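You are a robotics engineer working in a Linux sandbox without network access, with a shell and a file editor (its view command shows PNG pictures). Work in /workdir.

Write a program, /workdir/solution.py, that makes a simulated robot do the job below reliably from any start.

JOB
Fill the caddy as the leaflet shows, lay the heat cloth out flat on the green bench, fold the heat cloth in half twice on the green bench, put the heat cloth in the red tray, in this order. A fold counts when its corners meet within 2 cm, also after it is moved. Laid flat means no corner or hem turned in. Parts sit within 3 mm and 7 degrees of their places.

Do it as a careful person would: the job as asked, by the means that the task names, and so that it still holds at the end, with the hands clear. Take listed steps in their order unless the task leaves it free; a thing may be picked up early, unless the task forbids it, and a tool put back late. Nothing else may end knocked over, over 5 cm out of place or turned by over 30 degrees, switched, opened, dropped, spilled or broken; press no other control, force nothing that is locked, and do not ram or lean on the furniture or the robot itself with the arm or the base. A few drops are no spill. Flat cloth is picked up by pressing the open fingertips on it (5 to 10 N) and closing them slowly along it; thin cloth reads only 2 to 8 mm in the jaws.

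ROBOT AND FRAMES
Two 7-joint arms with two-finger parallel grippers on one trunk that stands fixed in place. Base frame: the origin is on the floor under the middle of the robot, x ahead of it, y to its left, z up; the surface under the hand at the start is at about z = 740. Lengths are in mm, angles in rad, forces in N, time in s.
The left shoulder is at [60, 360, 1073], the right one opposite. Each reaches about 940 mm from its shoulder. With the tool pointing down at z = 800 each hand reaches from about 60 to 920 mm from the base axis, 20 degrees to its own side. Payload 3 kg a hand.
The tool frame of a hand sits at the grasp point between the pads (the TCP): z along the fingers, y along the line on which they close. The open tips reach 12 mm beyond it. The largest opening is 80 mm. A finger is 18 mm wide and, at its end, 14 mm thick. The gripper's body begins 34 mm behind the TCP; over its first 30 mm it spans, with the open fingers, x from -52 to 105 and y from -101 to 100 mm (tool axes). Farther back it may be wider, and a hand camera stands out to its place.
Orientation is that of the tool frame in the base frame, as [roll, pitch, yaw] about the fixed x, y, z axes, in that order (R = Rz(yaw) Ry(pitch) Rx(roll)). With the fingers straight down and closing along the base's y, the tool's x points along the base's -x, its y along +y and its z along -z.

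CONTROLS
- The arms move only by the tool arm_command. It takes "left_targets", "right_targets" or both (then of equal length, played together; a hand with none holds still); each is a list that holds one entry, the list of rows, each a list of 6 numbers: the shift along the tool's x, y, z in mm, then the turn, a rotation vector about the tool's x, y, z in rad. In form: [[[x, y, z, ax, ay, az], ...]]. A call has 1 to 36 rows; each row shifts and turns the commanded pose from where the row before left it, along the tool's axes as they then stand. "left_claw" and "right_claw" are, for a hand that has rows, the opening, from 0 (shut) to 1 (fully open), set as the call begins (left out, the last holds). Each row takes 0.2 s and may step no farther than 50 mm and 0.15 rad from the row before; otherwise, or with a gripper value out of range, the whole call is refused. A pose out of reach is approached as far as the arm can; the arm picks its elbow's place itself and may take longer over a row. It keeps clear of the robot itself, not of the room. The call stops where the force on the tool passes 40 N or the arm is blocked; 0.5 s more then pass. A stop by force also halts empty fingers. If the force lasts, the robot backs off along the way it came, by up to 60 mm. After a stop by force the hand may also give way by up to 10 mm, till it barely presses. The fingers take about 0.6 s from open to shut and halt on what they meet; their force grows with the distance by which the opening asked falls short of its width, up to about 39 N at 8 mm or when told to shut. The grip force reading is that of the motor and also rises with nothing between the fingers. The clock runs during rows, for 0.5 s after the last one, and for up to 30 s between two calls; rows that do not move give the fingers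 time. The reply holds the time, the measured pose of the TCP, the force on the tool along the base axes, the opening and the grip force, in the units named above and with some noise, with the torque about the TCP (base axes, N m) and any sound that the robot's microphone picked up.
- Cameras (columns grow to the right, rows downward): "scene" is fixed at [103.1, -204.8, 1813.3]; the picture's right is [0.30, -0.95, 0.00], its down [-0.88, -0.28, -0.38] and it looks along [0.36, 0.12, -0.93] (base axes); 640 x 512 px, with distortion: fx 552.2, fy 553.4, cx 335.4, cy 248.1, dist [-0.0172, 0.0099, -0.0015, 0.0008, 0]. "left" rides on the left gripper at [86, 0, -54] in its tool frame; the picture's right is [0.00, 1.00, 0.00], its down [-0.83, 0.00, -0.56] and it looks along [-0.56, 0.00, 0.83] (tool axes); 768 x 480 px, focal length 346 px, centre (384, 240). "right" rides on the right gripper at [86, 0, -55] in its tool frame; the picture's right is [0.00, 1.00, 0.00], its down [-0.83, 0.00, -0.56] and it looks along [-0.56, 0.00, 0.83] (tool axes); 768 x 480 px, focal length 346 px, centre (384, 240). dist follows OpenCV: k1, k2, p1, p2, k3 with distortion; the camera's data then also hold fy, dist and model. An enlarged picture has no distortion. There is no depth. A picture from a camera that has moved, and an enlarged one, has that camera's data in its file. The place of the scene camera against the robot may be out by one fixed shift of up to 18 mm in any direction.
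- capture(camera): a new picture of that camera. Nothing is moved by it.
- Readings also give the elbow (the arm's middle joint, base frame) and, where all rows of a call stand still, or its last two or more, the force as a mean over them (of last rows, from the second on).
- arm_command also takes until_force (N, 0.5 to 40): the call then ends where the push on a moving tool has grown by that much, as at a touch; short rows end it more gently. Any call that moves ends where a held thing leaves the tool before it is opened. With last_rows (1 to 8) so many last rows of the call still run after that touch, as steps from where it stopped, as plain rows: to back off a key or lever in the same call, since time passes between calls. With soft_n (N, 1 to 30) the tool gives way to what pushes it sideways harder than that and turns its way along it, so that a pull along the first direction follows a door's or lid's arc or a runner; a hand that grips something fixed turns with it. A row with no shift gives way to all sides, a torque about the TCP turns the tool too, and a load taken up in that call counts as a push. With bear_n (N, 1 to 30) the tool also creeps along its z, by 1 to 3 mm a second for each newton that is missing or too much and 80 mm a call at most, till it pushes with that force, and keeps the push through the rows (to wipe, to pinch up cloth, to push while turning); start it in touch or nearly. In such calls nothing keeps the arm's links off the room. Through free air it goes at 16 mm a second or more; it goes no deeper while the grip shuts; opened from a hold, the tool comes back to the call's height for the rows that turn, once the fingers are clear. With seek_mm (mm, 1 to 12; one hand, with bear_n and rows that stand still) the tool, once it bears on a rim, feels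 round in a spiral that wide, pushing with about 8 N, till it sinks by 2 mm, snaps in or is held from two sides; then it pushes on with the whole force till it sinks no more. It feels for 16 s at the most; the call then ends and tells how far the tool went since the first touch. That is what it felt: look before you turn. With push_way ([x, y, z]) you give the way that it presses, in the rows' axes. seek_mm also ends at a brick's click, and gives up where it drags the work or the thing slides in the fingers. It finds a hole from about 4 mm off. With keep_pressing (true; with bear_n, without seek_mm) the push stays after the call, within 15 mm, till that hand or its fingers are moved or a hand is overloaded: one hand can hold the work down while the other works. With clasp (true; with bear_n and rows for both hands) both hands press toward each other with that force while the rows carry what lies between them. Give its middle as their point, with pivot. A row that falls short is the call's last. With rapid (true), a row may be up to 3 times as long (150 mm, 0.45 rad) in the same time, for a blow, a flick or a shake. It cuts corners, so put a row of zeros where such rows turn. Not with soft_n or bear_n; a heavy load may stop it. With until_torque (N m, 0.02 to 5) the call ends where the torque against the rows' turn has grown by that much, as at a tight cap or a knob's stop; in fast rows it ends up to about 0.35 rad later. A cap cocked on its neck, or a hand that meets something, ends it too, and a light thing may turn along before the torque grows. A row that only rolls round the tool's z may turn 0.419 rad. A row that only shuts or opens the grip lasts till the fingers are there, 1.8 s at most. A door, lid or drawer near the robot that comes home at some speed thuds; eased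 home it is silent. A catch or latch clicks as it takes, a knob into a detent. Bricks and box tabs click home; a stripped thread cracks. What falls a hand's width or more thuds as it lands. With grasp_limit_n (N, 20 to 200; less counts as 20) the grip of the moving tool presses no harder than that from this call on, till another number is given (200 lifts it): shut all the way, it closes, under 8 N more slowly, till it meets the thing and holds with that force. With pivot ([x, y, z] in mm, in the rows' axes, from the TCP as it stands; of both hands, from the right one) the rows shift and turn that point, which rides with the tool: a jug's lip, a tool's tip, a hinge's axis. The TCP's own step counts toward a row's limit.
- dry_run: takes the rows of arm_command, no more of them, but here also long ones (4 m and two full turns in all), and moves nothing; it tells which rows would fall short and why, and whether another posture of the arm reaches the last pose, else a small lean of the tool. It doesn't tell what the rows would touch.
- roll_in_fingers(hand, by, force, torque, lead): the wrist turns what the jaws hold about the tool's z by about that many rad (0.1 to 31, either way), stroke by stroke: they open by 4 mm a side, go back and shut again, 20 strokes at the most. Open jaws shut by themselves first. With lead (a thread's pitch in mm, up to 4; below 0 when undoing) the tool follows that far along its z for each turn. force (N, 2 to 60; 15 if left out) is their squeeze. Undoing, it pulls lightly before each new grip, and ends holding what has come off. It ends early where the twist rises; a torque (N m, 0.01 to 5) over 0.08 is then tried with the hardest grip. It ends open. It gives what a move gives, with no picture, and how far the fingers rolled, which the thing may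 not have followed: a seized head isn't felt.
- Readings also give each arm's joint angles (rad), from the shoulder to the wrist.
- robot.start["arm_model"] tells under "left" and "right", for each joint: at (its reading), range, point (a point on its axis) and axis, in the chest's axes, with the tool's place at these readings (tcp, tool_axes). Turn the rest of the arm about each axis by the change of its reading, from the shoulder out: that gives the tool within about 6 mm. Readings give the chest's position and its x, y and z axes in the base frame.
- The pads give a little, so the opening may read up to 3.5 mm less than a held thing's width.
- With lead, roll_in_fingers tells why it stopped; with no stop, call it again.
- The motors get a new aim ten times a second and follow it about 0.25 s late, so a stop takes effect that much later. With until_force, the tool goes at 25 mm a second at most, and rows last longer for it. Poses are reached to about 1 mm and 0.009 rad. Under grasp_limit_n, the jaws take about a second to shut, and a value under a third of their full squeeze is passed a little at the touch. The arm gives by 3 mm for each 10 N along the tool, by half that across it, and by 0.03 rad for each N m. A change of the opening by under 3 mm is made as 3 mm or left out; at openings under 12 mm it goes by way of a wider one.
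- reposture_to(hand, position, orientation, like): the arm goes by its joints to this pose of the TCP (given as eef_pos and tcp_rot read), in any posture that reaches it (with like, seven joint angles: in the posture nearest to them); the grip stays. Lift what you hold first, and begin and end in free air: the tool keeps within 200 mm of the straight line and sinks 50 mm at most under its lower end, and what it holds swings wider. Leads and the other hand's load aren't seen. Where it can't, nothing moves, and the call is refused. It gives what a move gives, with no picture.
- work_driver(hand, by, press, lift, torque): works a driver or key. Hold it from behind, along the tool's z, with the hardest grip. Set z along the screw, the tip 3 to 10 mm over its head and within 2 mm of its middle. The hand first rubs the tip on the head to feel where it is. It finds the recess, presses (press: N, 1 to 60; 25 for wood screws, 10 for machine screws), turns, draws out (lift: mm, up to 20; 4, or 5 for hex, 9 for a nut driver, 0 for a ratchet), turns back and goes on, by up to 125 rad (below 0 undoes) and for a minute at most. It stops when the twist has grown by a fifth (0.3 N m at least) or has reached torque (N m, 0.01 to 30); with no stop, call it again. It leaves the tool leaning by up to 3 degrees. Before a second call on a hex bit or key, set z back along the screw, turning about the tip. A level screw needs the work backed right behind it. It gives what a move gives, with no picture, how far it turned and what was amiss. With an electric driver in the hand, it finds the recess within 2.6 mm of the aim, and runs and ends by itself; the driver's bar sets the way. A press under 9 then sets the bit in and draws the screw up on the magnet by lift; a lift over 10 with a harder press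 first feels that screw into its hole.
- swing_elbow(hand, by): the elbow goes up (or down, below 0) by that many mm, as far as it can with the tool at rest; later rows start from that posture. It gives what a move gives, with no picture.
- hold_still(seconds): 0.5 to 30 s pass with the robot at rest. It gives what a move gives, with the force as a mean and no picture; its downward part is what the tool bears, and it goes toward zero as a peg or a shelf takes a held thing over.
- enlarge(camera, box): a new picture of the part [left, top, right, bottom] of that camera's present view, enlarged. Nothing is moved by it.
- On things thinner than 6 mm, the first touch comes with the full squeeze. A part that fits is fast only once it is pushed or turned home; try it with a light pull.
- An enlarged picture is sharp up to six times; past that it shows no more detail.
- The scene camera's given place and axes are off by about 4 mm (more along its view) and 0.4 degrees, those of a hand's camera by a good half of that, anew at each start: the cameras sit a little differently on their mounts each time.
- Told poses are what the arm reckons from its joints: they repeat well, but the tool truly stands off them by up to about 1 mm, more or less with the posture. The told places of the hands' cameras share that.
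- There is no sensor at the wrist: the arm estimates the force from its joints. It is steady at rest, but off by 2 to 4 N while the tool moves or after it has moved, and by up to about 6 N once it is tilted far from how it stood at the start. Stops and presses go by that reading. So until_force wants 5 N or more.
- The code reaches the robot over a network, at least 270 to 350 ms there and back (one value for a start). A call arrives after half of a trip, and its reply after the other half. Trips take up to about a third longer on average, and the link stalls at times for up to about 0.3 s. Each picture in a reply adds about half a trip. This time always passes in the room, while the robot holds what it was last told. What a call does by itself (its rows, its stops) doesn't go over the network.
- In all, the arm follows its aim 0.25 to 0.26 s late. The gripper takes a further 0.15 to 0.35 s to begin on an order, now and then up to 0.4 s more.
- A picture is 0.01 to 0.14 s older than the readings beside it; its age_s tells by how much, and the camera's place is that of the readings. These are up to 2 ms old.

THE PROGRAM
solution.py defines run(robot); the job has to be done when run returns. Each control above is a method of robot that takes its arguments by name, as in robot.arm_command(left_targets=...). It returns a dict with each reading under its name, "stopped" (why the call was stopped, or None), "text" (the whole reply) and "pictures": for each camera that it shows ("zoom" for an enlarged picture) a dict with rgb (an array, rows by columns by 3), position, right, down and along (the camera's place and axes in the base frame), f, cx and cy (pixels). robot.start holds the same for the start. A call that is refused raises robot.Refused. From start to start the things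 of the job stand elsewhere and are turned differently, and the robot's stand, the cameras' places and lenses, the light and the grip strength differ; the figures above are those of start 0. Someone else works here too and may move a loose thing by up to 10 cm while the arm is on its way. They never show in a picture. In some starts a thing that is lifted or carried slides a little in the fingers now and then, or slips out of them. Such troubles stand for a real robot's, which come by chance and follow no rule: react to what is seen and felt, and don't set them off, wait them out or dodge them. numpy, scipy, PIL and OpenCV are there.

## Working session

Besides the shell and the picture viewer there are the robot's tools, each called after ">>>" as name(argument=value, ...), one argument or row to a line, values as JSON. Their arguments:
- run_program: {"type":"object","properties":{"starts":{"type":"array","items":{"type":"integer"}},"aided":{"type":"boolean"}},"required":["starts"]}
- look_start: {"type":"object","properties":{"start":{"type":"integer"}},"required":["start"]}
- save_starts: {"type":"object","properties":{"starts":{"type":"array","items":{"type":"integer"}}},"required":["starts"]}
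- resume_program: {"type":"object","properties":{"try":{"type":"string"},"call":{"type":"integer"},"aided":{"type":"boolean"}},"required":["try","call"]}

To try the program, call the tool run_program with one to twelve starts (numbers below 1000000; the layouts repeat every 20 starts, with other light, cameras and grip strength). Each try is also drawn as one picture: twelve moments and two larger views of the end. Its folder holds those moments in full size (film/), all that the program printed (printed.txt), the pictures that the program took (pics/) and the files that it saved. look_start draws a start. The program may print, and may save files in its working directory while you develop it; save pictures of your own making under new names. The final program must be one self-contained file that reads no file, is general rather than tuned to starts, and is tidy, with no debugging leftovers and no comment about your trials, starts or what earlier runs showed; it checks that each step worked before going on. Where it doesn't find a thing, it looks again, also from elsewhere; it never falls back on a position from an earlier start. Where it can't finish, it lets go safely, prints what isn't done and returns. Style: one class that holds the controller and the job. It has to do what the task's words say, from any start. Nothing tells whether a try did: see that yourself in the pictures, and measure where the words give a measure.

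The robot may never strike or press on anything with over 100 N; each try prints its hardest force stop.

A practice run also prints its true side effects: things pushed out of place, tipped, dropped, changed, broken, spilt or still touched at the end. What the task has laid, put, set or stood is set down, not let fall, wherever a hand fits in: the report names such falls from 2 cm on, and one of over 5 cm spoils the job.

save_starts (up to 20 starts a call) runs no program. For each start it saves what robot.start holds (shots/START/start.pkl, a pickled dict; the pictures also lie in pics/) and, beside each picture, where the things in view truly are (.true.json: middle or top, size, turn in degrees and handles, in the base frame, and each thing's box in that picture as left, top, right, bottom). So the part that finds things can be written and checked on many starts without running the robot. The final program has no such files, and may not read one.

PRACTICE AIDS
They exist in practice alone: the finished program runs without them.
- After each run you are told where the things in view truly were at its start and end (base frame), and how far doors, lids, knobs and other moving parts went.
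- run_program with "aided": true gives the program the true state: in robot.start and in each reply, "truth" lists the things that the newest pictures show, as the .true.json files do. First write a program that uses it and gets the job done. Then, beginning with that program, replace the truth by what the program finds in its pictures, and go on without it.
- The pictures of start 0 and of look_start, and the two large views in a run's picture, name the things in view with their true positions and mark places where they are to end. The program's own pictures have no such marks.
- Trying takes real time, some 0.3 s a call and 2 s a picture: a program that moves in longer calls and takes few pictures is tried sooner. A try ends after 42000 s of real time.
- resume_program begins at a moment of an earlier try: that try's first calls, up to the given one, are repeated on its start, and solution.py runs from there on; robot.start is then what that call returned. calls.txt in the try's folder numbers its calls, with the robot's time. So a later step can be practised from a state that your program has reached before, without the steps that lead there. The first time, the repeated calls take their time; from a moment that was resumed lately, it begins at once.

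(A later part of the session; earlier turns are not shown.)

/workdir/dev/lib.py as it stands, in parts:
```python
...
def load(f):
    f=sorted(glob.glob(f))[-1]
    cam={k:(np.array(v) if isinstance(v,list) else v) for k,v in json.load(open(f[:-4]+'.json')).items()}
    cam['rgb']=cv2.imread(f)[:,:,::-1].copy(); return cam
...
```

```bash
cd /workdir && ls && ls src dev runs | head -100
```

```text
data
dev
pics
runs
shots
solution.py
src
start0
v
dev:
__pycache__
data.py
lay.py
lib.py
mont.py
tparts.py
truth.py
tv.py

runs:
002_start0
003_start10
004_start10
005_start10
006_start10
007_start10
008_start10
009_start10
010_start10
011_start10
012_start10
013_start10
014_start10
015_start10
016_start10
017_start10
018_start10
019_start10
020_start10
021_start10
022_start10
023_start10
024_start10
025_start2
026_start0
027_start0
027_start1
027_start2
027_start3
028_start24
028_start25
028_start27
028_start29
028_start30
028_start32
028_start34
028_start37
028_start39

src:
10_vision.py
```

```bash
cd /workdir && cat src/10_vision.py
```

```text
"""Fill the stringer caddy, spread the heat cloth, fold it twice and put it in the red tray.

Lengths are in mm and angles in degrees, in the robot's base frame, unless said otherwise.
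"""
from types import SimpleNamespace as Record

import cv2
import numpy as np
from scipy.optimize import least_squares
from scipy.spatial.transform import Rotation

BENCH = 740.0
UP = np.array([0.0, 0.0, 1.0])

# The caddy in its own frame: x along the rows, y toward the row of tubes.
CADDY_HALF = (85.0, 55.0)
CADDY_TOP = BENCH + 34
HOLE_FLOOR = BENCH + 8
TUBE_HOLES = [(-63.0, 28.0), (-21.0, 28.0), (21.0, 28.0), (63.0, 28.0)]
DOTS = [(x, 7.0) for x, _ in TUBE_HOLES]
CANDLE_HOLES = [(-60.0, -28.0), (-20.0, -28.0)]
BLOCK_HOLE = (19.0, -28.0)
GLUE_HOLE = (60.0, -28.0)
HOLE_RADII = [11.9] * 4 + [9.7, 9.7, 14.0, 14.9]
TUBE_COLOURS = ('red', 'black', 'blue', 'green')

# Per kind of part: radius, height, the span of heights that shows its colour, height of the grip.
TUBE = Record(radius=11.1, height=114.0, band=(101.5, 113.2), grip=110.0, square=False)
PARTS = {
    **{colour: TUBE for colour in TUBE_COLOURS},
    'candle': Record(radius=9.0, height=85.0, band=(0.0, 74.8), grip=74.0, square=False),
    'block': Record(radius=12.8, height=50.0, band=(0.3, 49.6), grip=52.0, square=True),
    'glue': Record(radius=13.8, height=88.0, band=(0.0, 62.0), grip=65.0, square=False),
}

# Ranges of log(red/green), log(blue/green) and log(green), each relative to the bench's own.
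COLOURS = {
    'red': ((0.7, 9), (-0.2, 0.45), (-9, 9)),
    'black': ((0.03, 0.4), (0.03, 0.42), (-9, -0.2)),
    'blue': ((-0.5, 0.15), (0.45, 9), (-9, 9)),
    'green': ((-9, 0.02), (-9, -0.3), (-9, 9)),
    'candle': ((0.11, 0.38), (-0.02, 0.24), (-0.7, 9)),
    'block': ((0.17, 0.44), (-0.25, 0.04), (-0.9, 9)),
    'glue': ((-9, -0.05), (0.35, 9), (-9, 9)),
    'wood': ((0.38, 0.75), (-0.45, -0.1), (-0.4, 9)),
    'paper': ((0.12, 0.38), (-0.02, 0.25), (-0.45, 9)),
    'cloth': ((0.15, 0.62), (-0.35, 0.25), (-9, 9)),
    'bench': ((-0.2, 0.12), (-0.18, 0.25), (-9, 9)),
}


# ---------------------------------------------------------------- geometry

def heading(angle):
    """Level unit vector(s) at the given angle from the x axis."""
    a = np.radians(angle)
    return np.stack([np.cos(a), np.sin(a)], -1)


def bearing(vector):
    return np.degrees(np.arctan2(vector[1], vector[0]))


def wrap(angle, period=360):
    return (angle + period / 2) % period - period / 2


def norm(vector):
    return np.linalg.norm(vector, axis=-1)


def unit(vector):
    return vector / np.maximum(norm(vector), 1e-9)[..., None]


def across(vector):
    """The level vector turned a quarter turn to the left."""
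    return np.stack([-vector[..., 1], vector[..., 0]], -1)


def turned(points, angle):
    points = np.asarray(points, float)
    cos, sin = heading(angle)
    return points * cos + across(points) * sin


def placed(points, pose):
    """Points of a thing's own frame in the base frame, for its pose (x, y, angle)."""
    return turned(points, pose[2]) + np.asarray(pose[:2])


def at(points, height):
    points = np.asarray(points, float)[..., :2]
    return np.concatenate([points, np.broadcast_to(height, points.shape[:-1])[..., None]], -1)


def ring(radius, count=32, square=False):
    """Points on a circle or on a square (radius: a half side or two), and their outward normals."""
    if not square:
        normals = heading(np.arange(count) * 360 / count)
        return normals * radius, normals
    normals = np.repeat(heading(np.arange(4) * 90), count // 4, 0)
    along = np.tile(np.linspace(-0.85, 0.85, count // 4), 4)[:, None]
    return (normals + across(normals) * along) * radius, normals


def box(pose, low, high):
    """The corners of a rectangle that is given in a pose's own frame."""
    return placed([low, (high[0], low[1]), high, (low[0], high[1])], pose)


def gap(corners, points):
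    """How far points lie outside a convex polygon, by its sides; negative inside."""
    normals = unit(across(np.roll(corners, -1, 0) - corners))
    normals *= np.sign(((corners - corners.mean(0)) * normals).sum(1))[:, None]
    return (points[..., :2] @ normals.T - (corners * normals).sum(1)).max(-1)


def grid(low, high, step):
    xs, ys = np.arange(low[0], high[0], step), np.arange(low[1], high[1], step)
    return np.stack(np.meshgrid(xs, ys, indexing='ij'), -1).astype(float)


# ---------------------------------------------------------------- pictures

def tints(rgb):
    """Per pixel: log(red/green), log(blue/green) and log(green)."""
    log = np.log(cv2.GaussianBlur(rgb, (0, 0), 0.8) + 6)
    return np.dstack([log[..., 0] - log[..., 1], log[..., 2] - log[..., 1], log[..., 1]])


def make_view(picture, tool, opening):
    """A picture with its camera, and a mask of the pixels that the hand's own fingers leave free."""
    rgb = picture['rgb'].astype(np.float32)
    axes = np.stack([picture['right'], picture['down'], picture['along']], 1).astype(float)
    view = Record(rgb=rgb, tints=tints(rgb), told=(np.array(picture['position'], float), axes),
                  focal=picture['f'], centre=np.array([picture['cx'], picture['cy']]) - 0.5,
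                  free=np.ones(rgb.shape[:2], np.float32), cast=None, maps={})
    mount(view, np.zeros(6))
    section = [(-3, 15), (17, 15), (17, -7), (29, -23), (29, -40), (8, -40), (-3, -7)]
    for side in (-1, 1):
        finger = [(x, side * (opening / 2 + y), z) for x in (-13, 13) for y, z in section]
        hide(view, tool[0] + tool[1].apply(finger))
    return view


def hide(view, points):
    """Leave the part of a picture that a convex thing covers out of all measuring."""
    if ((points - view.position) @ view.axes[:, 2]).min() > 5:
        cv2.fillConvexPoly(view.free, cv2.convexHull(project(view, points).astype(np.int32)), 0)


def mount(view, error):
    """Set the camera's place from the told one and its mounting error (shift in mm, turn in rad)."""
    position, axes = view.told
    view.position = position + axes @ error[:3]
    view.axes = axes @ Rotation.from_rotvec(error[3:]).as_matrix()


def project(view, points):
    local = (points - view.position) @ view.axes
    return view.centre + view.focal * local[..., :2] / np.maximum(local[..., 2:], 1.0)


def unproject(view, pixels, height):
    """Where the rays through the pixels meet the level plane at that height."""
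    rays = at((pixels - view.centre) / view.focal, 1.0) @ view.axes.T
    reach = (height - view.position[2]) / np.minimum(rays[..., 2], -1e-3)
    return view.position[:2] + rays[..., :2] * reach[..., None]


def sample(view, image, points):
    """The image's values at points of the room; zero outside the picture."""
    pixels = project(view, points).astype(np.float32).reshape(-1, 2)
    padded = np.concatenate([pixels, np.zeros((-len(pixels) % 1024, 2), np.float32)])
    values = cv2.remap(image, padded.reshape(-1, 1024, 2), None, cv2.INTER_LINEAR)
    return values.reshape(len(padded), -1)[:len(pixels)].reshape(points.shape[:-1] + image.shape[2:])


def colour_cast(views):
    """The tints of the bench, which fills most of the middle of the work area."""
    area = at(grid((380, -250), (700, 500), 6), BENCH)
    seen = np.concatenate([sample(v, v.tints, area)[sample(v, v.free, area) > 0.99] for v in views])
    cast = np.median(seen[seen[:, 0] < np.percentile(seen[:, 0], 40)], 0)
    for _ in range(3):
        cast = np.median(seen[norm(seen[:, :2] - cast[:2]) < 0.1], 0)
    return cast


def coloured(view, name):
    """Per pixel, from 0 to 1, how well it has the named colour."""
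    if name not in view.maps:
        low, high = np.array(COLOURS[name]).T
        relative = view.tints - view.cast
        inside = np.minimum(relative - low, high - relative) / (0.06, 0.06, 0.2) + 0.5
        view.maps[name] = np.clip(inside.min(-1), 0, 1).astype(np.float32)
    return view.maps[name]


def blend(views, name, points):
    """The mean match with a colour at the points over the views, and how many views see them."""
    seen = [sample(v, v.free, points) for v in views]
    total = sum(sample(v, coloured(v, name), points) * s for v, s in zip(views, seen))
    return total / np.maximum(sum(seen), 0.5), sum(seen)


def match_template(views, name, height, weights, low, high, angles, step=3.0):
    """The pose at which a level pattern of weights best fits a colour, and that fit (up to 1)."""
    cells = grid(low, high, step)
    colour, seen = blend(views, name, at(cells, height))
    evidence = ((2 * colour - 1) * np.minimum(seen, 1)).astype(np.float32)
    count = int(230 / step)
    patch = grid((-count, -count), (count + 1, count + 1), 1) * step
    best = (None, -1.0)
    for angle in angles:
        kernel = weights(turned(patch, -angle)).astype(np.float32)
        scores = cv2.filter2D(evidence, -1, kernel / np.abs(kernel).sum(), borderType=cv2.BORDER_CONSTANT)
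        if scores.max() > best[1]:
            best = (np.append(cells.reshape(-1, 2)[scores.argmax()], angle), float(scores.max()))
    return best


def find_edges(view, points, normals, reach, darker=False):
    """Along each level normal, the offset of the strongest edge within reach, and its strength."""
    pixel = np.median(norm(points - view.position)) / view.focal
    step = max(pixel / 2, reach / 24)
    offsets = np.arange(-int(reach / step) - 3, int(reach / step) + 4) * step
    line = points[:, None] + at(normals, 0.0)[:, None] * offsets[:, None]
    colours = cv2.GaussianBlur(sample(view, view.rgb, line), (0, 1), 1.5)
    change = (colours[:, 4:] - colours[:, :-4]) / (colours.mean((1, 2))[:, None, None] + 20)
    strength = norm(change) + (0 if darker else 2 * norm(change - change.mean(-1, keepdims=True)))
    if darker:
        strength *= change.sum(-1) < 0
    rows, peak = np.arange(len(points)), 1 + strength[:, 1:-1].argmax(1)
    before, top, after = (strength[rows, peak + i] for i in (-1, 0, 1))
    shift = np.clip((after - before) / (2 * (2 * top - before - after) + 1e-9), -1, 1)
    usable = (sample(view, view.free, line).min(1) > 0.99) & (top >= np.maximum(before, after))
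    return offsets[peak + 2] + shift * step, top * usable


def fit_outline(views, outline, pose, reaches, darker=False):
    """Move a pose till outline(view, pose) lies on edges. Also gives the seen share that does."""
    pose = np.array(pose, float)
    for reach in reaches:
        rows, offsets, weights = [], [], []
        for view in views:
            points, normals = outline(view, pose)
            offset, strength = find_edges(view, points, normals, reach, darker)
            lever = np.radians((across(points[:, :2] - pose[:2]) * normals).sum(1))
            rows.append(np.column_stack([normals, lever]))
            offsets.append(offset)
            weights.append(np.clip(strength / 0.15 - 0.3, 0, 1))
        rows, offsets, weights = map(np.concatenate, (rows, offsets, weights))
        change = np.zeros(3)
        for width in np.geomspace(reach, reach / 6, 6):
            robust = weights / (1 + ((offsets - rows @ change) / width) ** 2) ** 2
            change = np.linalg.solve((rows.T * robust) @ rows + 1e-3 * np.eye(3), (rows.T * robust) @ offsets)
        pose += change
    seen = sum(sample(view, view.free, outline(view, pose)[0]).sum() for view in views)
    on_edge = (weights > 0.3) & (np.abs(offsets - rows @ change) < reach / 2)
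    return pose, float(on_edge.sum() / max(seen, len(on_edge) / 4))


# ---------------------------------------------------------------- the caddy and the parts

def caddy_outline(_, pose):
    """The edges of the caddy's top face, with normals that point away from the bare wood."""
    rings = [ring(np.array(CADDY_HALF), 64, square=True)]
    centres = TUBE_HOLES + CANDLE_HOLES + [BLOCK_HOLE, GLUE_HOLE] + DOTS
    for centre, radius in zip(centres, HOLE_RADII + [4.5] * 4):
        points, normals = ring(radius, 24 if radius > 5 else 12, square=centre == BLOCK_HOLE)
        rings.append((points + centre, -normals))
    points, normals = (np.concatenate(each) for each in zip(*rings))
    return at(placed(points, pose), CADDY_TOP), turned(normals, pose[2])


def caddy_weights(points):
    outside = (np.abs(points) - CADDY_HALF).max(-1)
    weights = 1.0 * (outside < 0) - 1.0 * ((outside >= 0) & (outside < 12))
    for centre, radius in zip(TUBE_HOLES + CANDLE_HOLES + [BLOCK_HOLE, GLUE_HOLE], HOLE_RADII):
        weights[norm(points - centre) < radius] = -2
    return weights


def find_caddy(views, low, high):
    """The caddy's pose within an area, and the share of its edges that is seen there."""
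    rough, _ = match_template(views, 'wood', CADDY_TOP, caddy_weights, low, high, range(0, 360, 6))
    fits = [fit_outline(views, caddy_outline, rough + (0, 0, turn), (7, 5, 3, 2), True) for turn in (0, 180)]
    return max(fits, key=lambda fit: fit[1])


def calibrate(views, pose):
    """The camera's mounting error and the caddy's pose, from close views of the caddy."""
    found = []
    for view in views:
        own, _ = fit_outline([view], caddy_outline, pose, (8, 5, 3, 2), True)
        points, normals = caddy_outline(view, own)
        offset, strength = find_edges(view, points, normals, 2.0, True)
        found.append((project(view, points + at(normals, 0.0) * offset[:, None]), strength > 0.1))

    def misfit(values):
        points, normals = caddy_outline(None, values[6:9])
        points = points[:, :2] + values[9] * normals  # blur makes the bright wood look a little wider
        errors = [values[:3] / 10, values[3:6] / 0.02]
        for view, (pixels, good) in zip(views, found):
            mount(view, values[:6])
            errors.append(((unproject(view, pixels, CADDY_TOP) - points) * normals).sum(1)[good])
        return np.concatenate(errors)

    values = least_squares(misfit, np.r_[np.zeros(6), pose, 0], loss='soft_l1', f_scale=0.2,
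                           x_scale=[1, 1, 1, 0.003, 0.003, 0.003, 1, 1, 0.5, 0.1]).x
    return values[:6], values[6:9], float(np.median(np.abs(misfit(values))))


def dot_colours(views, pose):
    """The colour of the dot beside each tube hole."""
    points = at(placed(DOTS, pose), CADDY_TOP)
    red, blue, green = (blend(views, name, points)[0] for name in ('red', 'blue', 'green'))
    names = ['black'] * 4
    for name, match in (('red', red), ('blue', blue), ('green', green)):
        names[int(match.argmax())] = name
    return names


def part_outline(view, part, places, angle=0.0, foot=BENCH):
    """The outline of the coloured band of upright parts as a view sees it: points and normals."""
    places = np.asarray(places, float)[..., None, :]
    points, normals = (turned(each, angle) for each in ring(part.radius, 24, part.square))
    away = unit(places - view.position[:2])
    low, high = foot + np.array(part.band)
    heights = np.where((normals * (places + points - view.position[:2])).sum(-1) > 0, high, low)
    rims = at(places + points, heights)
    normals = np.broadcast_to(normals, rims.shape[:-1] + (2,))
    if part.square or high - low < 20:
        return rims, normals
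    sides = np.concatenate([across(away)] * 4 + [-across(away)] * 4, -2)
    flanks = at(places + sides * part.radius, np.tile(np.linspace(low, high, 6)[1:5], 2))
    return np.concatenate([rims, flanks], -2), np.concatenate([normals, sides], -2)


def part_scores(views, name, places, angle=0.0, foot=BENCH):
    """For each place, from about 0 to 1, how well the views agree that the part stands there."""
    total = count = 0
    for view in views:
        points, normals = part_outline(view, PARTS[name], places, angle, foot)
        margin = np.clip(2.5 * norm(points[0, 0] - view.position) / view.focal, 1.5, 3.5)
        inner, outer = (points + at(normals, 0.0) * offset for offset in (-margin, margin))
        seen = sample(view, view.free, outer) * sample(view, view.free, inner)
        step = norm((sample(view, view.tints, inner) - sample(view, view.tints, outer)) / (0.12, 0.12, 0.45))
        inside, outside = (sample(view, coloured(view, name), each) for each in (inner, outer))
        if name == 'glue':  # its nozzle and label are white
            inside = np.maximum(inside, 0.6 * sample(view, coloured(view, 'candle'), inner))
        total = total + inside * (1 - 0.5 * outside) * np.minimum(step, 1) * seen
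        count = count + seen
    support = total / np.maximum(count, min(len(views), 2) * 0.8)
    weakest = support[..., :24].reshape(-1, 4, 6).mean(-1).min(-1)
    return 0.6 * support.mean(-1) + 0.4 * weakest


def find_parts(views, name, places, count=1):
    """The likeliest of the places for an upright part, as (pose, score), best first."""
    part = PARTS[name]
    for share, probes in ((0.1, 2), (0.35, 6)):
        rim = at(places[:, None] + ring(part.radius - 3.5, probes)[0], BENCH + part.band[1])
        places = places[blend(views, name, rim)[0].mean(-1) > share] if len(places) else places
    if not len(places):
        return []
    angles = np.arange(0, 90, 10) if part.square else [0]
    scores = np.array([part_scores(views, name, places, angle) for angle in angles])
    found = []
    for _ in range(count):
        turn, index = np.unravel_index(scores.argmax(), scores.shape)
        found.append((np.append(places[index], angles[turn]), float(scores[turn, index])))
        scores[:, norm(places - places[index]) < 2 * part.radius] = 0
    return found


def fit_part(view, name, pose):
    return fit_outline([view], lambda v, p: part_outline(v, PARTS[name], p[:2], p[2]), pose, (3, 2, 1.2))


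def find_leaflet(views):
    """The middle of the leaflet's front foot, with the direction in which it leans back."""
    def weights(points):
        depth, side = points[..., 0], np.abs(points[..., 1])
        return ((side < 205) & (depth > 0) & (depth < 12)) * 1.0 - ((side < 225) & (depth < 0) & (depth > -14)) \
            - 2.0 * ((side > 215) & (depth > 0) & (depth < 12))
    return match_template(views, 'paper', BENCH + 3, weights, (450, -450), (1000, 800), range(-40, 41, 2), 4.0)


def find_tray(views):
    def weights(points):
        outside = np.abs(points).max(-1) - 115
        return 1.0 * ((outside < 0) & (outside > -30)) - 1.0 * ((outside >= 0) & (outside < 20))
    return match_template(views, 'red', BENCH + 30, weights, (200, -750), (900, 100), range(-44, 46, 2))


def find_bench(views):
    """The corners of the part of the green bench that the views show."""
    cells = grid((150, -800), (1150, 800), 5)
    green = cv2.morphologyEx((blend(views, 'bench', at(cells, BENCH))[0] > 0.6).astype(np.uint8),
                             cv2.MORPH_OPEN, np.ones((5, 5), np.uint8))
    _, labels, stats, _ = cv2.connectedComponentsWithStats(green)
    top = cells[labels == 1 + stats[1:, cv2.CC_STAT_AREA].argmax()].astype(np.float32)
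    return cv2.boxPoints(cv2.minAreaRect(top)).astype(float)
```

```bash
cd /workdir && cat dev/lib.py dev/tv.py dev/data.py dev/truth.py dev/mont.py; cat solution.py
```

```text
import time, numpy as np, cv2
from scipy.spatial.transform import Rotation as Rot
np.set_printoptions(precision=1, suppress=True, linewidth=200)
DOWN=Rot.from_euler('xyz',[np.pi,0,np.pi])
def ori(yaw=0.,pitch=0.,roll=0.):
    """yaw about base z (deg); pitch about tool y (+34 makes camera look straight down)"""
    return Rot.from_euler('z',yaw,degrees=True)*DOWN*Rot.from_euler('y',pitch,degrees=True)*Rot.from_euler('x',roll,degrees=True)
class C:
    def __init__(s,robot):
        s.robot=robot; s.r=robot.start; s.cmd={}
        if 'left_eef_pos' not in s.r: s.r=robot.hold_still(seconds=0.5)
        s.sync()
    def pose(s,h): return np.array(s.r[h+'_eef_pos']), Rot.from_euler('xyz',s.r[h+'_tcp_rot'])
    def sync(s,hs=('left','right')):
        for h in hs: s.cmd[h]=s.pose(h)
    def play(s,paths,claw=None,**k):
        """paths: hand -> list of (p,R)"""
        n=len(next(iter(paths.values())))
        for a in range(0,n,36):
            args={}
            for h,P in paths.items():
                p,R=s.cmd[h]; rows=[]
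                for q,Q in P[a:a+36]:
                    rows.append([float(x) for x in np.r_[R.inv().apply(q-p),(R.inv()*Q).as_rotvec()]]); p,R=q,Q
                args[h+'_targets']=[rows]; s.cmd[h]=(p,R)
                if claw and h in claw and a==0: args[h+'_claw']=float(np.clip(claw[h]/80,0,1))
            s.r=s.robot.arm_command(**args,**k)
            extra=[l for l in s.r['text'].split('\n') if not l.startswith(('t:','left_','right_','stops so far','chest','left joints','right joints'))]
            if extra and 'as much as was asked' not in extra[0]: print('   >>',extra)
            if s.r['stopped'] or 'bear_n' in k or any(np.linalg.norm(s.pose(h)[0]-s.cmd[h][0])>8 for h in paths):
                if not s.r['stopped'] and 'bear_n' not in k: print('   short',[(s.pose(h)[0],s.cmd[h][0]) for h in paths])
                s.sync(paths); return False
        return True
    def go(s,step=45,ang=0.14,claw=None,n=None,opts={},**goals):
        """goals: hand=(p,R) or list of them"""
        G={h:([g] if isinstance(g,tuple) else g) for h,g in goals.items()}
        paths={h:[] for h in G}; cur={h:s.cmd[h] for h in G}
        for i in range(max(len(g) for g in G.values())):
            seg={}
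            for h in G:
                q,Q=G[h][min(i,len(G[h])-1)]
                q=cur[h][0] if q is None else np.array(q,float); Q=cur[h][1] if Q is None else Q
                seg[h]=(cur[h][0],cur[h][1],q-cur[h][0],(cur[h][1].inv()*Q).as_rotvec()); cur[h]=(q,Q)
            m=n or int(max(1,*[np.ceil(max(np.linalg.norm(d)/step,np.linalg.norm(v)/ang)-1e-6) for _,_,d,v in seg.values()]))
            for h,(p,R,d,v) in seg.items():
                paths[h]+=[(p+d*j/m,R*Rot.from_rotvec(v*j/m)) for j in range(1,m+1)]
        return s.play(paths,claw,**opts)
    def grip(s,n=4,opts={},**w):
        return s.play({h:[s.cmd[h]]*n for h in w},w,**opts)
    def st(s,tag=''):
        print(f"{tag} t={s.r['t']}",*[f"{h[0]}:{np.array(s.r[h+'_eef_pos'])} F{np.array(s.r[h+'_wrist_force'])} w{s.r[h+'_gripper_width']} g{s.r[h+'_finger_force']}" for h in('left','right')])
    def cap(s,c,box=None):
        q=s.robot.capture(camera=c) if box is None else s.robot.enlarge(camera=c,box=[int(b) for b in box])
        s.truth=q.get('truth'); return q['pictures'][c if box is None else 'zoom']
    def cloth(s):
        for t in s.truth or []:
            if t['name']=='heat cloth':
                print('   cloth',{k:v for k,v in t.items() if k not in('name','corners')}); return t
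    def zoomat(s,P,half=250,c='scene'):
        cam=s.scene if hasattr(s,'scene') else None
        if cam is None: cam=s.scene=s.cap('scene')
        u=project(cam,np.array(P,float)); d=np.dot(np.array(P)-cam['position'],cam['along']); r=half*cam['f']/d
        return s.cap('scene',[max(0,u[0]-r*1.25),max(0,u[1]-r),min(640,u[0]+r*1.25),min(512,u[1]+r)])
def project(cam,P):
    d=np.asarray(P,float)-cam['position']; z=d@cam['along']
    return np.stack([cam['cx']+cam['f']*(d@cam['right'])/z,cam['cy']+cam.get('fy',cam['f'])*(d@cam['down'])/z],-1)
def campose(pos,yaw=0,pitch=34):
    R=ori(yaw,pitch); return (np.array(pos,float)-R.apply([86,0,-54]),R)
def pinch(c,h,P,yaw,w=35,pic=False):
    c.go(**{h:[(None,None),([P[0],P[1],max(850,c.cmd[h][0][2]-100)],ori(yaw)),([P[0],P[1],765],None)]},claw={h:w})
    c.go(**{h:([P[0],P[1],745],None)},step=5,opts=dict(until_force=6))
    if pic: c.cap(h)
    c.grip(**{h:0},n=6,opts=dict(bear_n=7)); c.st('pinched')
    if pic: c.cap(h)
def shake(c,hs,v,k=2):
    P={h:[] for h in hs}
    for h in hs:
        p,R=c.cmd[h]
        for i in range(k): P[h]+=[(p+np.array(v),R),(p,R)]
        P[h]+=[(p,R)]*3
    c.play(P,rapid=True)
def pinch(c,h,P,yaw,w=40,pic=False,F=7,roll=0,pitch=0,hi=850):
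    c.go(**{h:[([P[0],P[1],hi],ori(yaw,pitch,roll)),([P[0],P[1],762],None)]},claw={h:w})
    c.go(**{h:([P[0],P[1],745],None)},step=5,opts=dict(until_force=6))
    if pic: c.cap(h)
    c.grip(**{h:13},n=2,opts=dict(bear_n=F)); 
    c.grip(**{h:0},n=1); print('pinched',c.r['t'],np.array(c.r[h+'_eef_pos']),np.array(c.r[h+'_wrist_force']),'w',c.r[h+'_gripper_width'],'g',c.r[h+'_finger_force'])
    if pic: c.cap(h)
    p,R=c.cmd[h]; c.cmd[h]=(p-[0,0,3],R)
    return c.r[h+'_gripper_width']
import json,glob
def load(f):
    f=sorted(glob.glob(f))[-1]
    cam={k:(np.array(v) if isinstance(v,list) else v) for k,v in json.load(open(f[:-4]+'.json')).items()}
    cam['rgb']=cv2.imread(f)[:,:,::-1].copy(); return cam
def ray(cam,u,v): return cam['along']+cam['right']*(u-cam['cx'])/cam['f']+cam['down']*(v-cam['cy'])/cam.get('fy',cam['f'])
def hit(cam,u,v,val,ax=2):
    d=ray(cam,u,v); return cam['position']+d*(val-cam['position'][ax])/d[ax]
def pinch(c,h,P,yaw,w=40,pic=False,F=7,roll=0,pitch=0,hi=850,z0=760):
    c.go(**{h:[([P[0],P[1],hi],ori(yaw,pitch,roll)),([P[0],P[1],z0],None)]},claw={h:w})
    c.go(**{h:([P[0],P[1],745],None)},step=4,opts=dict(until_force=5))
    if pic: c.cap(h)
    c.grip(**{h:13},n=2,opts=dict(bear_n=F)); 
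    c.grip(**{h:0},n=3); print('pinched',c.r['t'],np.array(c.r[h+'_eef_pos']),np.array(c.r[h+'_wrist_force']),'w',c.r[h+'_gripper_width'],'g',c.r[h+'_finger_force'])
    if pic: c.cap(h)
    p,R=c.cmd[h]; c.cmd[h]=(p-[0,0,2.5],R)
    return c.r[h+'_gripper_width']
def home(c,h,p,yaw=0):
    c.r=c.robot.reposture_to(hand=h,position=list(p),orientation=list(ori(yaw).as_euler('xyz')),like=[0.1,0,0.1,2.2,0,1,0.2]); c.sync([h])
import sys,time; sys.path.insert(0,'/workdir/dev')
from data import *
exec(open('/workdir/src/10_vision.py').read())
np.set_printoptions(precision=2,suppress=True,linewidth=200)
NAME={'short candle':'candle','candle block':'block','glue bottle':'glue',**{c+' stringer tube':c for c in TUBE_COLOURS}}
def views(s):
    D=data(s); V=[]
    for d in D:
        r=d['r']; v=make_view(d['cam'],(np.array(r['left_eef_pos']),Rotation.from_euler('xyz',r['left_tcp_rot'])),r['left_gripper_width']); v.tag=d['tag']; v.tcp=np.array(r['left_eef_pos']); V.append(v)
    cast=colour_cast(V[:6])
    for v in V: v.cast=cast
    return V,things(D)
def cal(V):
    pose,q=find_caddy(V[:6],(220,-200),(860,680)); err,p2,res=calibrate(V[6:10],pose)
    for v in V: mount(v,err)
    return pose,q,err,p2,res
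def get(T,n): return [t for t in T if t['name']==n]
import pickle,cv2,numpy as np
def data(s):
    D=pickle.load(open(f'/workdir/data/p{s}.pkl','rb'))
    for d in D: d['cam']['rgb']=cv2.imdecode(d['cam']['rgb'],1)
    return D
def sheet(ims,cols,W,name='/workdir/v/m.png'):
    ims=[cv2.resize(i,(W,int(i.shape[0]*W/i.shape[1])),interpolation=cv2.INTER_AREA) for i in ims]; H=max(i.shape[0] for i in ims)
    M=np.zeros((H*((len(ims)+cols-1)//cols),W*cols,3),np.uint8)
    for k,i in enumerate(ims): M[k//cols*H:k//cols*H+i.shape[0],k%cols*W:(k%cols+1)*W]=i if i.ndim==3 else i[...,None]
    cv2.imwrite(name,M[:,:,::-1])
import glob,re
def starts(): return sorted(int(re.findall(r'p(\d+)',f)[-1]) for f in glob.glob('/workdir/data/p*.pkl'))
def things(D):
    T=[]
    for d in D:
        for t in d['truth'] or []:
            k=np.array(t.get('centre',t.get('top')))
            if not any(u['name']==t['name'] and np.linalg.norm(np.array(u.get('centre',u.get('top')))-k)<10 for u in T): T.append(t)
    return T
import json,glob,numpy as np
def truth(s):
    T=[]
    for f in sorted(glob.glob(f'/workdir/shots/{s%20}/pics/000_*.true.json')):
        for t in json.load(open(f))['things']:
            k=t.get('centre',t.get('top'))
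            if not any(u['name']==t['name'] and u.get('centre',u.get('top'))==k for u in T): T.append(t)
    return T
import sys,glob,os
from PIL import Image,ImageDraw
# mont.py run [pattern...] -> v/m.png
def main():
    a=sys.argv[1:]; W=int(os.environ.get('W',480)); cols=int(os.environ.get('C',3))
    run=sorted(glob.glob(f'/workdir/runs/{a[0]}*'))[-1]
    fs=[]
    for p in (a[1:] or ['*']): fs+=sorted(glob.glob(f'{run}/pics/{p}.png')) or sorted(glob.glob(f'{run}/{p}.png'))or sorted(glob.glob(f'{run}/{p}.jpg'))
    if len(a)==1: fs=[f for f in fs if not os.path.basename(f).startswith('000')]
    sl=os.environ.get('S')
    if sl: fs=eval(f'fs[{sl}]')
    ims=[Image.open(f).convert('RGB') for f in fs]
    H=int(max(i.height*W/i.width for i in ims))
    M=Image.new('RGB',(W*cols,H*((len(ims)+cols-1)//cols)))
    for k,(f,i) in enumerate(zip(fs,ims)):
        i=i.resize((W,int(i.height*W/i.width)),Image.LANCZOS); ImageDraw.Draw(i).text((3,3),os.path.basename(f)[:-4],fill=(255,255,0)); M.paste(i,(k%cols*W,k//cols*H))
    M.save('/workdir/v/m.png'); print(run,len(fs),M.size)
main()
import sys,os; sys.path.insert(0,'/workdir/dev')
from lib import *
from truth import truth
import pickle
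def run(robot):
    c=C(robot); s=int(os.getcwd().split('start')[-1]); T=truth(s); D=[]
    M=np.array([t for t in T if t['name']=='wooden caddy'][0]['centre'],float)
    def keep(tag,cam):
        D.append(dict(tag=tag,cam={k:(cv2.imencode('.png',v)[1] if k=='rgb' else v) for k,v in cam.items()},r={k:v for k,v in c.r.items() if k.startswith('left')},truth=c.truth))
    def zoom(P,half,full):
        p,R=c.pose('left'); cam=dict(position=p+R.apply([86,0,-54]),right=R.apply([0,1,0]),down=R.apply([-.829,0,-.559]),along=R.apply([-.559,0,.829]),f=full['f'],cx=384,cy=240)
        q=project(cam,P); r=half*full['f']/np.dot(P-cam['position'],cam['along'])
        return c.cap('left',[max(0,q[0]-r*1.6),max(0,q[1]-r),min(768,q[0]+r*1.6),min(480,q[1]+r)])
    def at(P,z): return np.array([P[0],P[1],z],float)
    c.go(right=([400,-450,1100],None),left=(at(c.cmd['left'][0],1130),None))
    for x,y,p in((450,-20,34),(450,250,34),(450,520,34),(570,540,15),(570,300,15),(570,60,15)):
        c.go(left=campose([x,y,1230],0,p)); full=c.cap('left'); keep('survey',full)
    for yaw,z in((0,1040),(0,930),(-90,930),(-180,930)):
        R=ori(yaw); P=at(M,z)+R.apply([25,0,0])
        c.go(left=[(at(P,max(z,c.cmd['left'][0][2])),R),(P,R)],ang=0.149); c.grip(left=80,n=1); keep('cal',zoom(at(M,774),90,full))
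    c.go(left=[(at(M,1000),ori(-90)),(at(M,1000),ori(0))])
    for t in T:
        if t['name'].split()[-1] in('tube','candle','block','bottle'):
            P=np.array(t['centre'],float)
            R=ori(np.degrees(np.arctan2(P[1]-360,P[0]-60))*.7,25 if np.hypot(P[0]-60,P[1]-360)<330 else 0)
            c.go(left=[(at(P,930),R),(at(P,max(895,t['foot_top_z'][1]+65)),None)],claw=dict(left=40)); c.grip(left=40,n=1)
            keep(t['name'],zoom(at(P,P[2]),70,full))
            if c.cmd['left'][0][2]<900: c.go(left=(at(P,930),None))
    os.makedirs('/workdir/data',exist_ok=True); pickle.dump(D,open(f'/workdir/data/p{s}.pkl','wb'))
```

```bash
cd /workdir && python -c "
import pickle,json
s=pickle.load(open('shots/0/start.pkl','rb'))
print(s.keys())
print(json.dumps(s['arm_model'],default=str)[:3000])
"; cat dev/tparts.py
```

```text
dict_keys(['stopped', 'text', 't', 'left_eef_pos', 'left_tcp_rot', 'left_wrist_force', 'left_wrist_torque', 'left_gripper_width', 'left_finger_force', 'left_joint angles', 'left_elbow', 'right_eef_pos', 'right_tcp_rot', 'right_wrist_force', 'right_wrist_torque', 'right_gripper_width', 'right_finger_force', 'right_joint angles', 'right_elbow', 'chest position', 'chest axes', 'pictures', 'arm_model'])
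{"left": {"at": [0.17959, -0.01484, 0.11135, 2.16421, 0.00157, 0.99135, 0.29025], "range": [[-2.86234, 2.86234], [-1.72788, 1.72788], [-2.86234, 2.86234], [0.10472, 3.03687], [-2.86234, 2.86234], [-0.57596, 3.12414], [-3.64774, 2.07694]], "point": [[60.0, 360.0, 0.0], [60.0, 360.0, 0.0], [55.4, 360.8, 316.0], [134.4, 337.2, 317.2], [485.7, 232.2, 176.2], [485.7, 232.2, 176.2], [570.1, 207.1, 69.3]], "axis": [[0.0, 0.0, -1.0], [0.1786, 0.9839, 0.0], [0.0147, -0.0027, -0.9999], [0.2868, 0.958, 0.0017], [-0.8023, 0.2393, 0.5469], [0.286, 0.9582, 0.0003], [-0.0009, -0.0001, 1.0]], "slides": [false, false, false, false, false, false, false], "tcp": [570.2, 207.1, -30.7], "tool_axes": [[-1.0, -0.0002, -0.0009], [-0.0002, 1.0, 0.0001], [0.0009, 0.0001, -1.0]]}, "right": {"at": [0.03072, -0.21817, 0.08116, 2.53788, 0.02374, 0.82153, 0.09285], "range": [[-2.86234, 2.86234], [-1.72788, 1.72788], [-2.86234, 2.86234], [0.10472, 3.03687], [-2.86234, 2.86234], [-0.57596, 3.12414], [-3.64774, 2.07694]], "point": [[60.0, -360.0, 0.0], [60.0, -360.0, 0.0], [-8.4, -362.1, 308.5], [71.7, -352.9, 326.3], [407.3, -319.4, 125.1], [407.3, -319.4, 125.1], [494.9, -311.2, 18.1]], "axis": [[0.0, 0.0, 1.0], [-0.0307, 0.9995, 0.0], [-0.2163, -0.0066, 0.9763], [-0.1097, 0.9938, -0.0176], [0.7289, 0.0684, -0.6812], [-0.0936, 0.9956, -0.0001], [-0.0002, -0.0001, -1.0]], "slides": [false, false, false, false, false, false, false], "tcp": [494.9, -311.2, -81.9], "tool_axes": [[-1.0, -0.0009, 0.0002], [-0.0009, 1.0, -0.0001], [-0.0002, -0.0001, -1.0]]}}
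exec(open('/workdir/dev/tv.py').read())
R={}; ims=[]
for s in starts():
    V,T=views(s); pose,q,err,p2,res=cal(V); t0=time.time(); out=[]
    cells=grid((230,-200),(830,660),2.5).reshape(-1,2); lf,ql=find_leaflet(V[:6]); B=find_bench(V[:6]); b=np.array(get(T,'green bench')[0]['top'])
    cells=cells[(gap(B,cells)<-10)&(gap(box(lf,(0,-210),(193,210)),cells)>8)&(gap(box(p2,(-85,-55),(85,55)),cells)>8)]
    for full,n in NAME.items():
        ts=get(T,full); F=find_parts(V[:6],n,cells,len(ts)+1)
        e=max(min(norm(p[:2]-t['centre'][:2]) for p,_ in F[:-1]) for t in ts)
        out.append(f"{n[:5]}{'' if e<5 else f'!!!{e:.0f}'} {F[-2][1]:.2f}/{F[-1][1]:.2f}"+(f'{F[-1][0][:2].astype(int)}' if F[-2][1]-F[-1][1]<.2 else ''))
        for v in V[10:]:
            if v.tag!=full: continue
            t=min(ts,key=lambda t:norm(v.tcp[:2]-t['centre'][:2])); c=np.array(t['centre'][:2])
            if norm(v.tcp[:2]-c)>10: continue
            G=find_parts([v],n,grid(c-30,c+30,1).reshape(-1,2),2); p,share=fit_part(v,n,G[0][0]); u=unit(c-v.position[:2])
            part=PARTS[n]; P,N=part_outline(v,part,p[:2],p[2]); o,st=find_edges(v,P,N,2.5); al=N@u
            R.setdefault(n if n not in TUBE_COLOURS else 'tube',[]).append([(p[:2]-c)@u,(p[:2]-c)@across(u),wrap(p[2]-t['yaw'],90)*part.square,G[0][1],G[1][1],share,np.median(o[al>.6]),np.median(o[al<-.6]),norm(G[0][0][:2]-p[:2])])
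    print(s,*out,(B[:,0].min()-b[0]+345).round(),(B[:,1].max()-b[1]-607).round(),round(time.time()-t0))
print('along, side, yaw, score, second, share, far, near, coarse')
for k,A in R.items(): A=np.array(A); print(k,'mean',A.mean(0),'\n     min',A.min(0),'\n     max',A.max(0))
```

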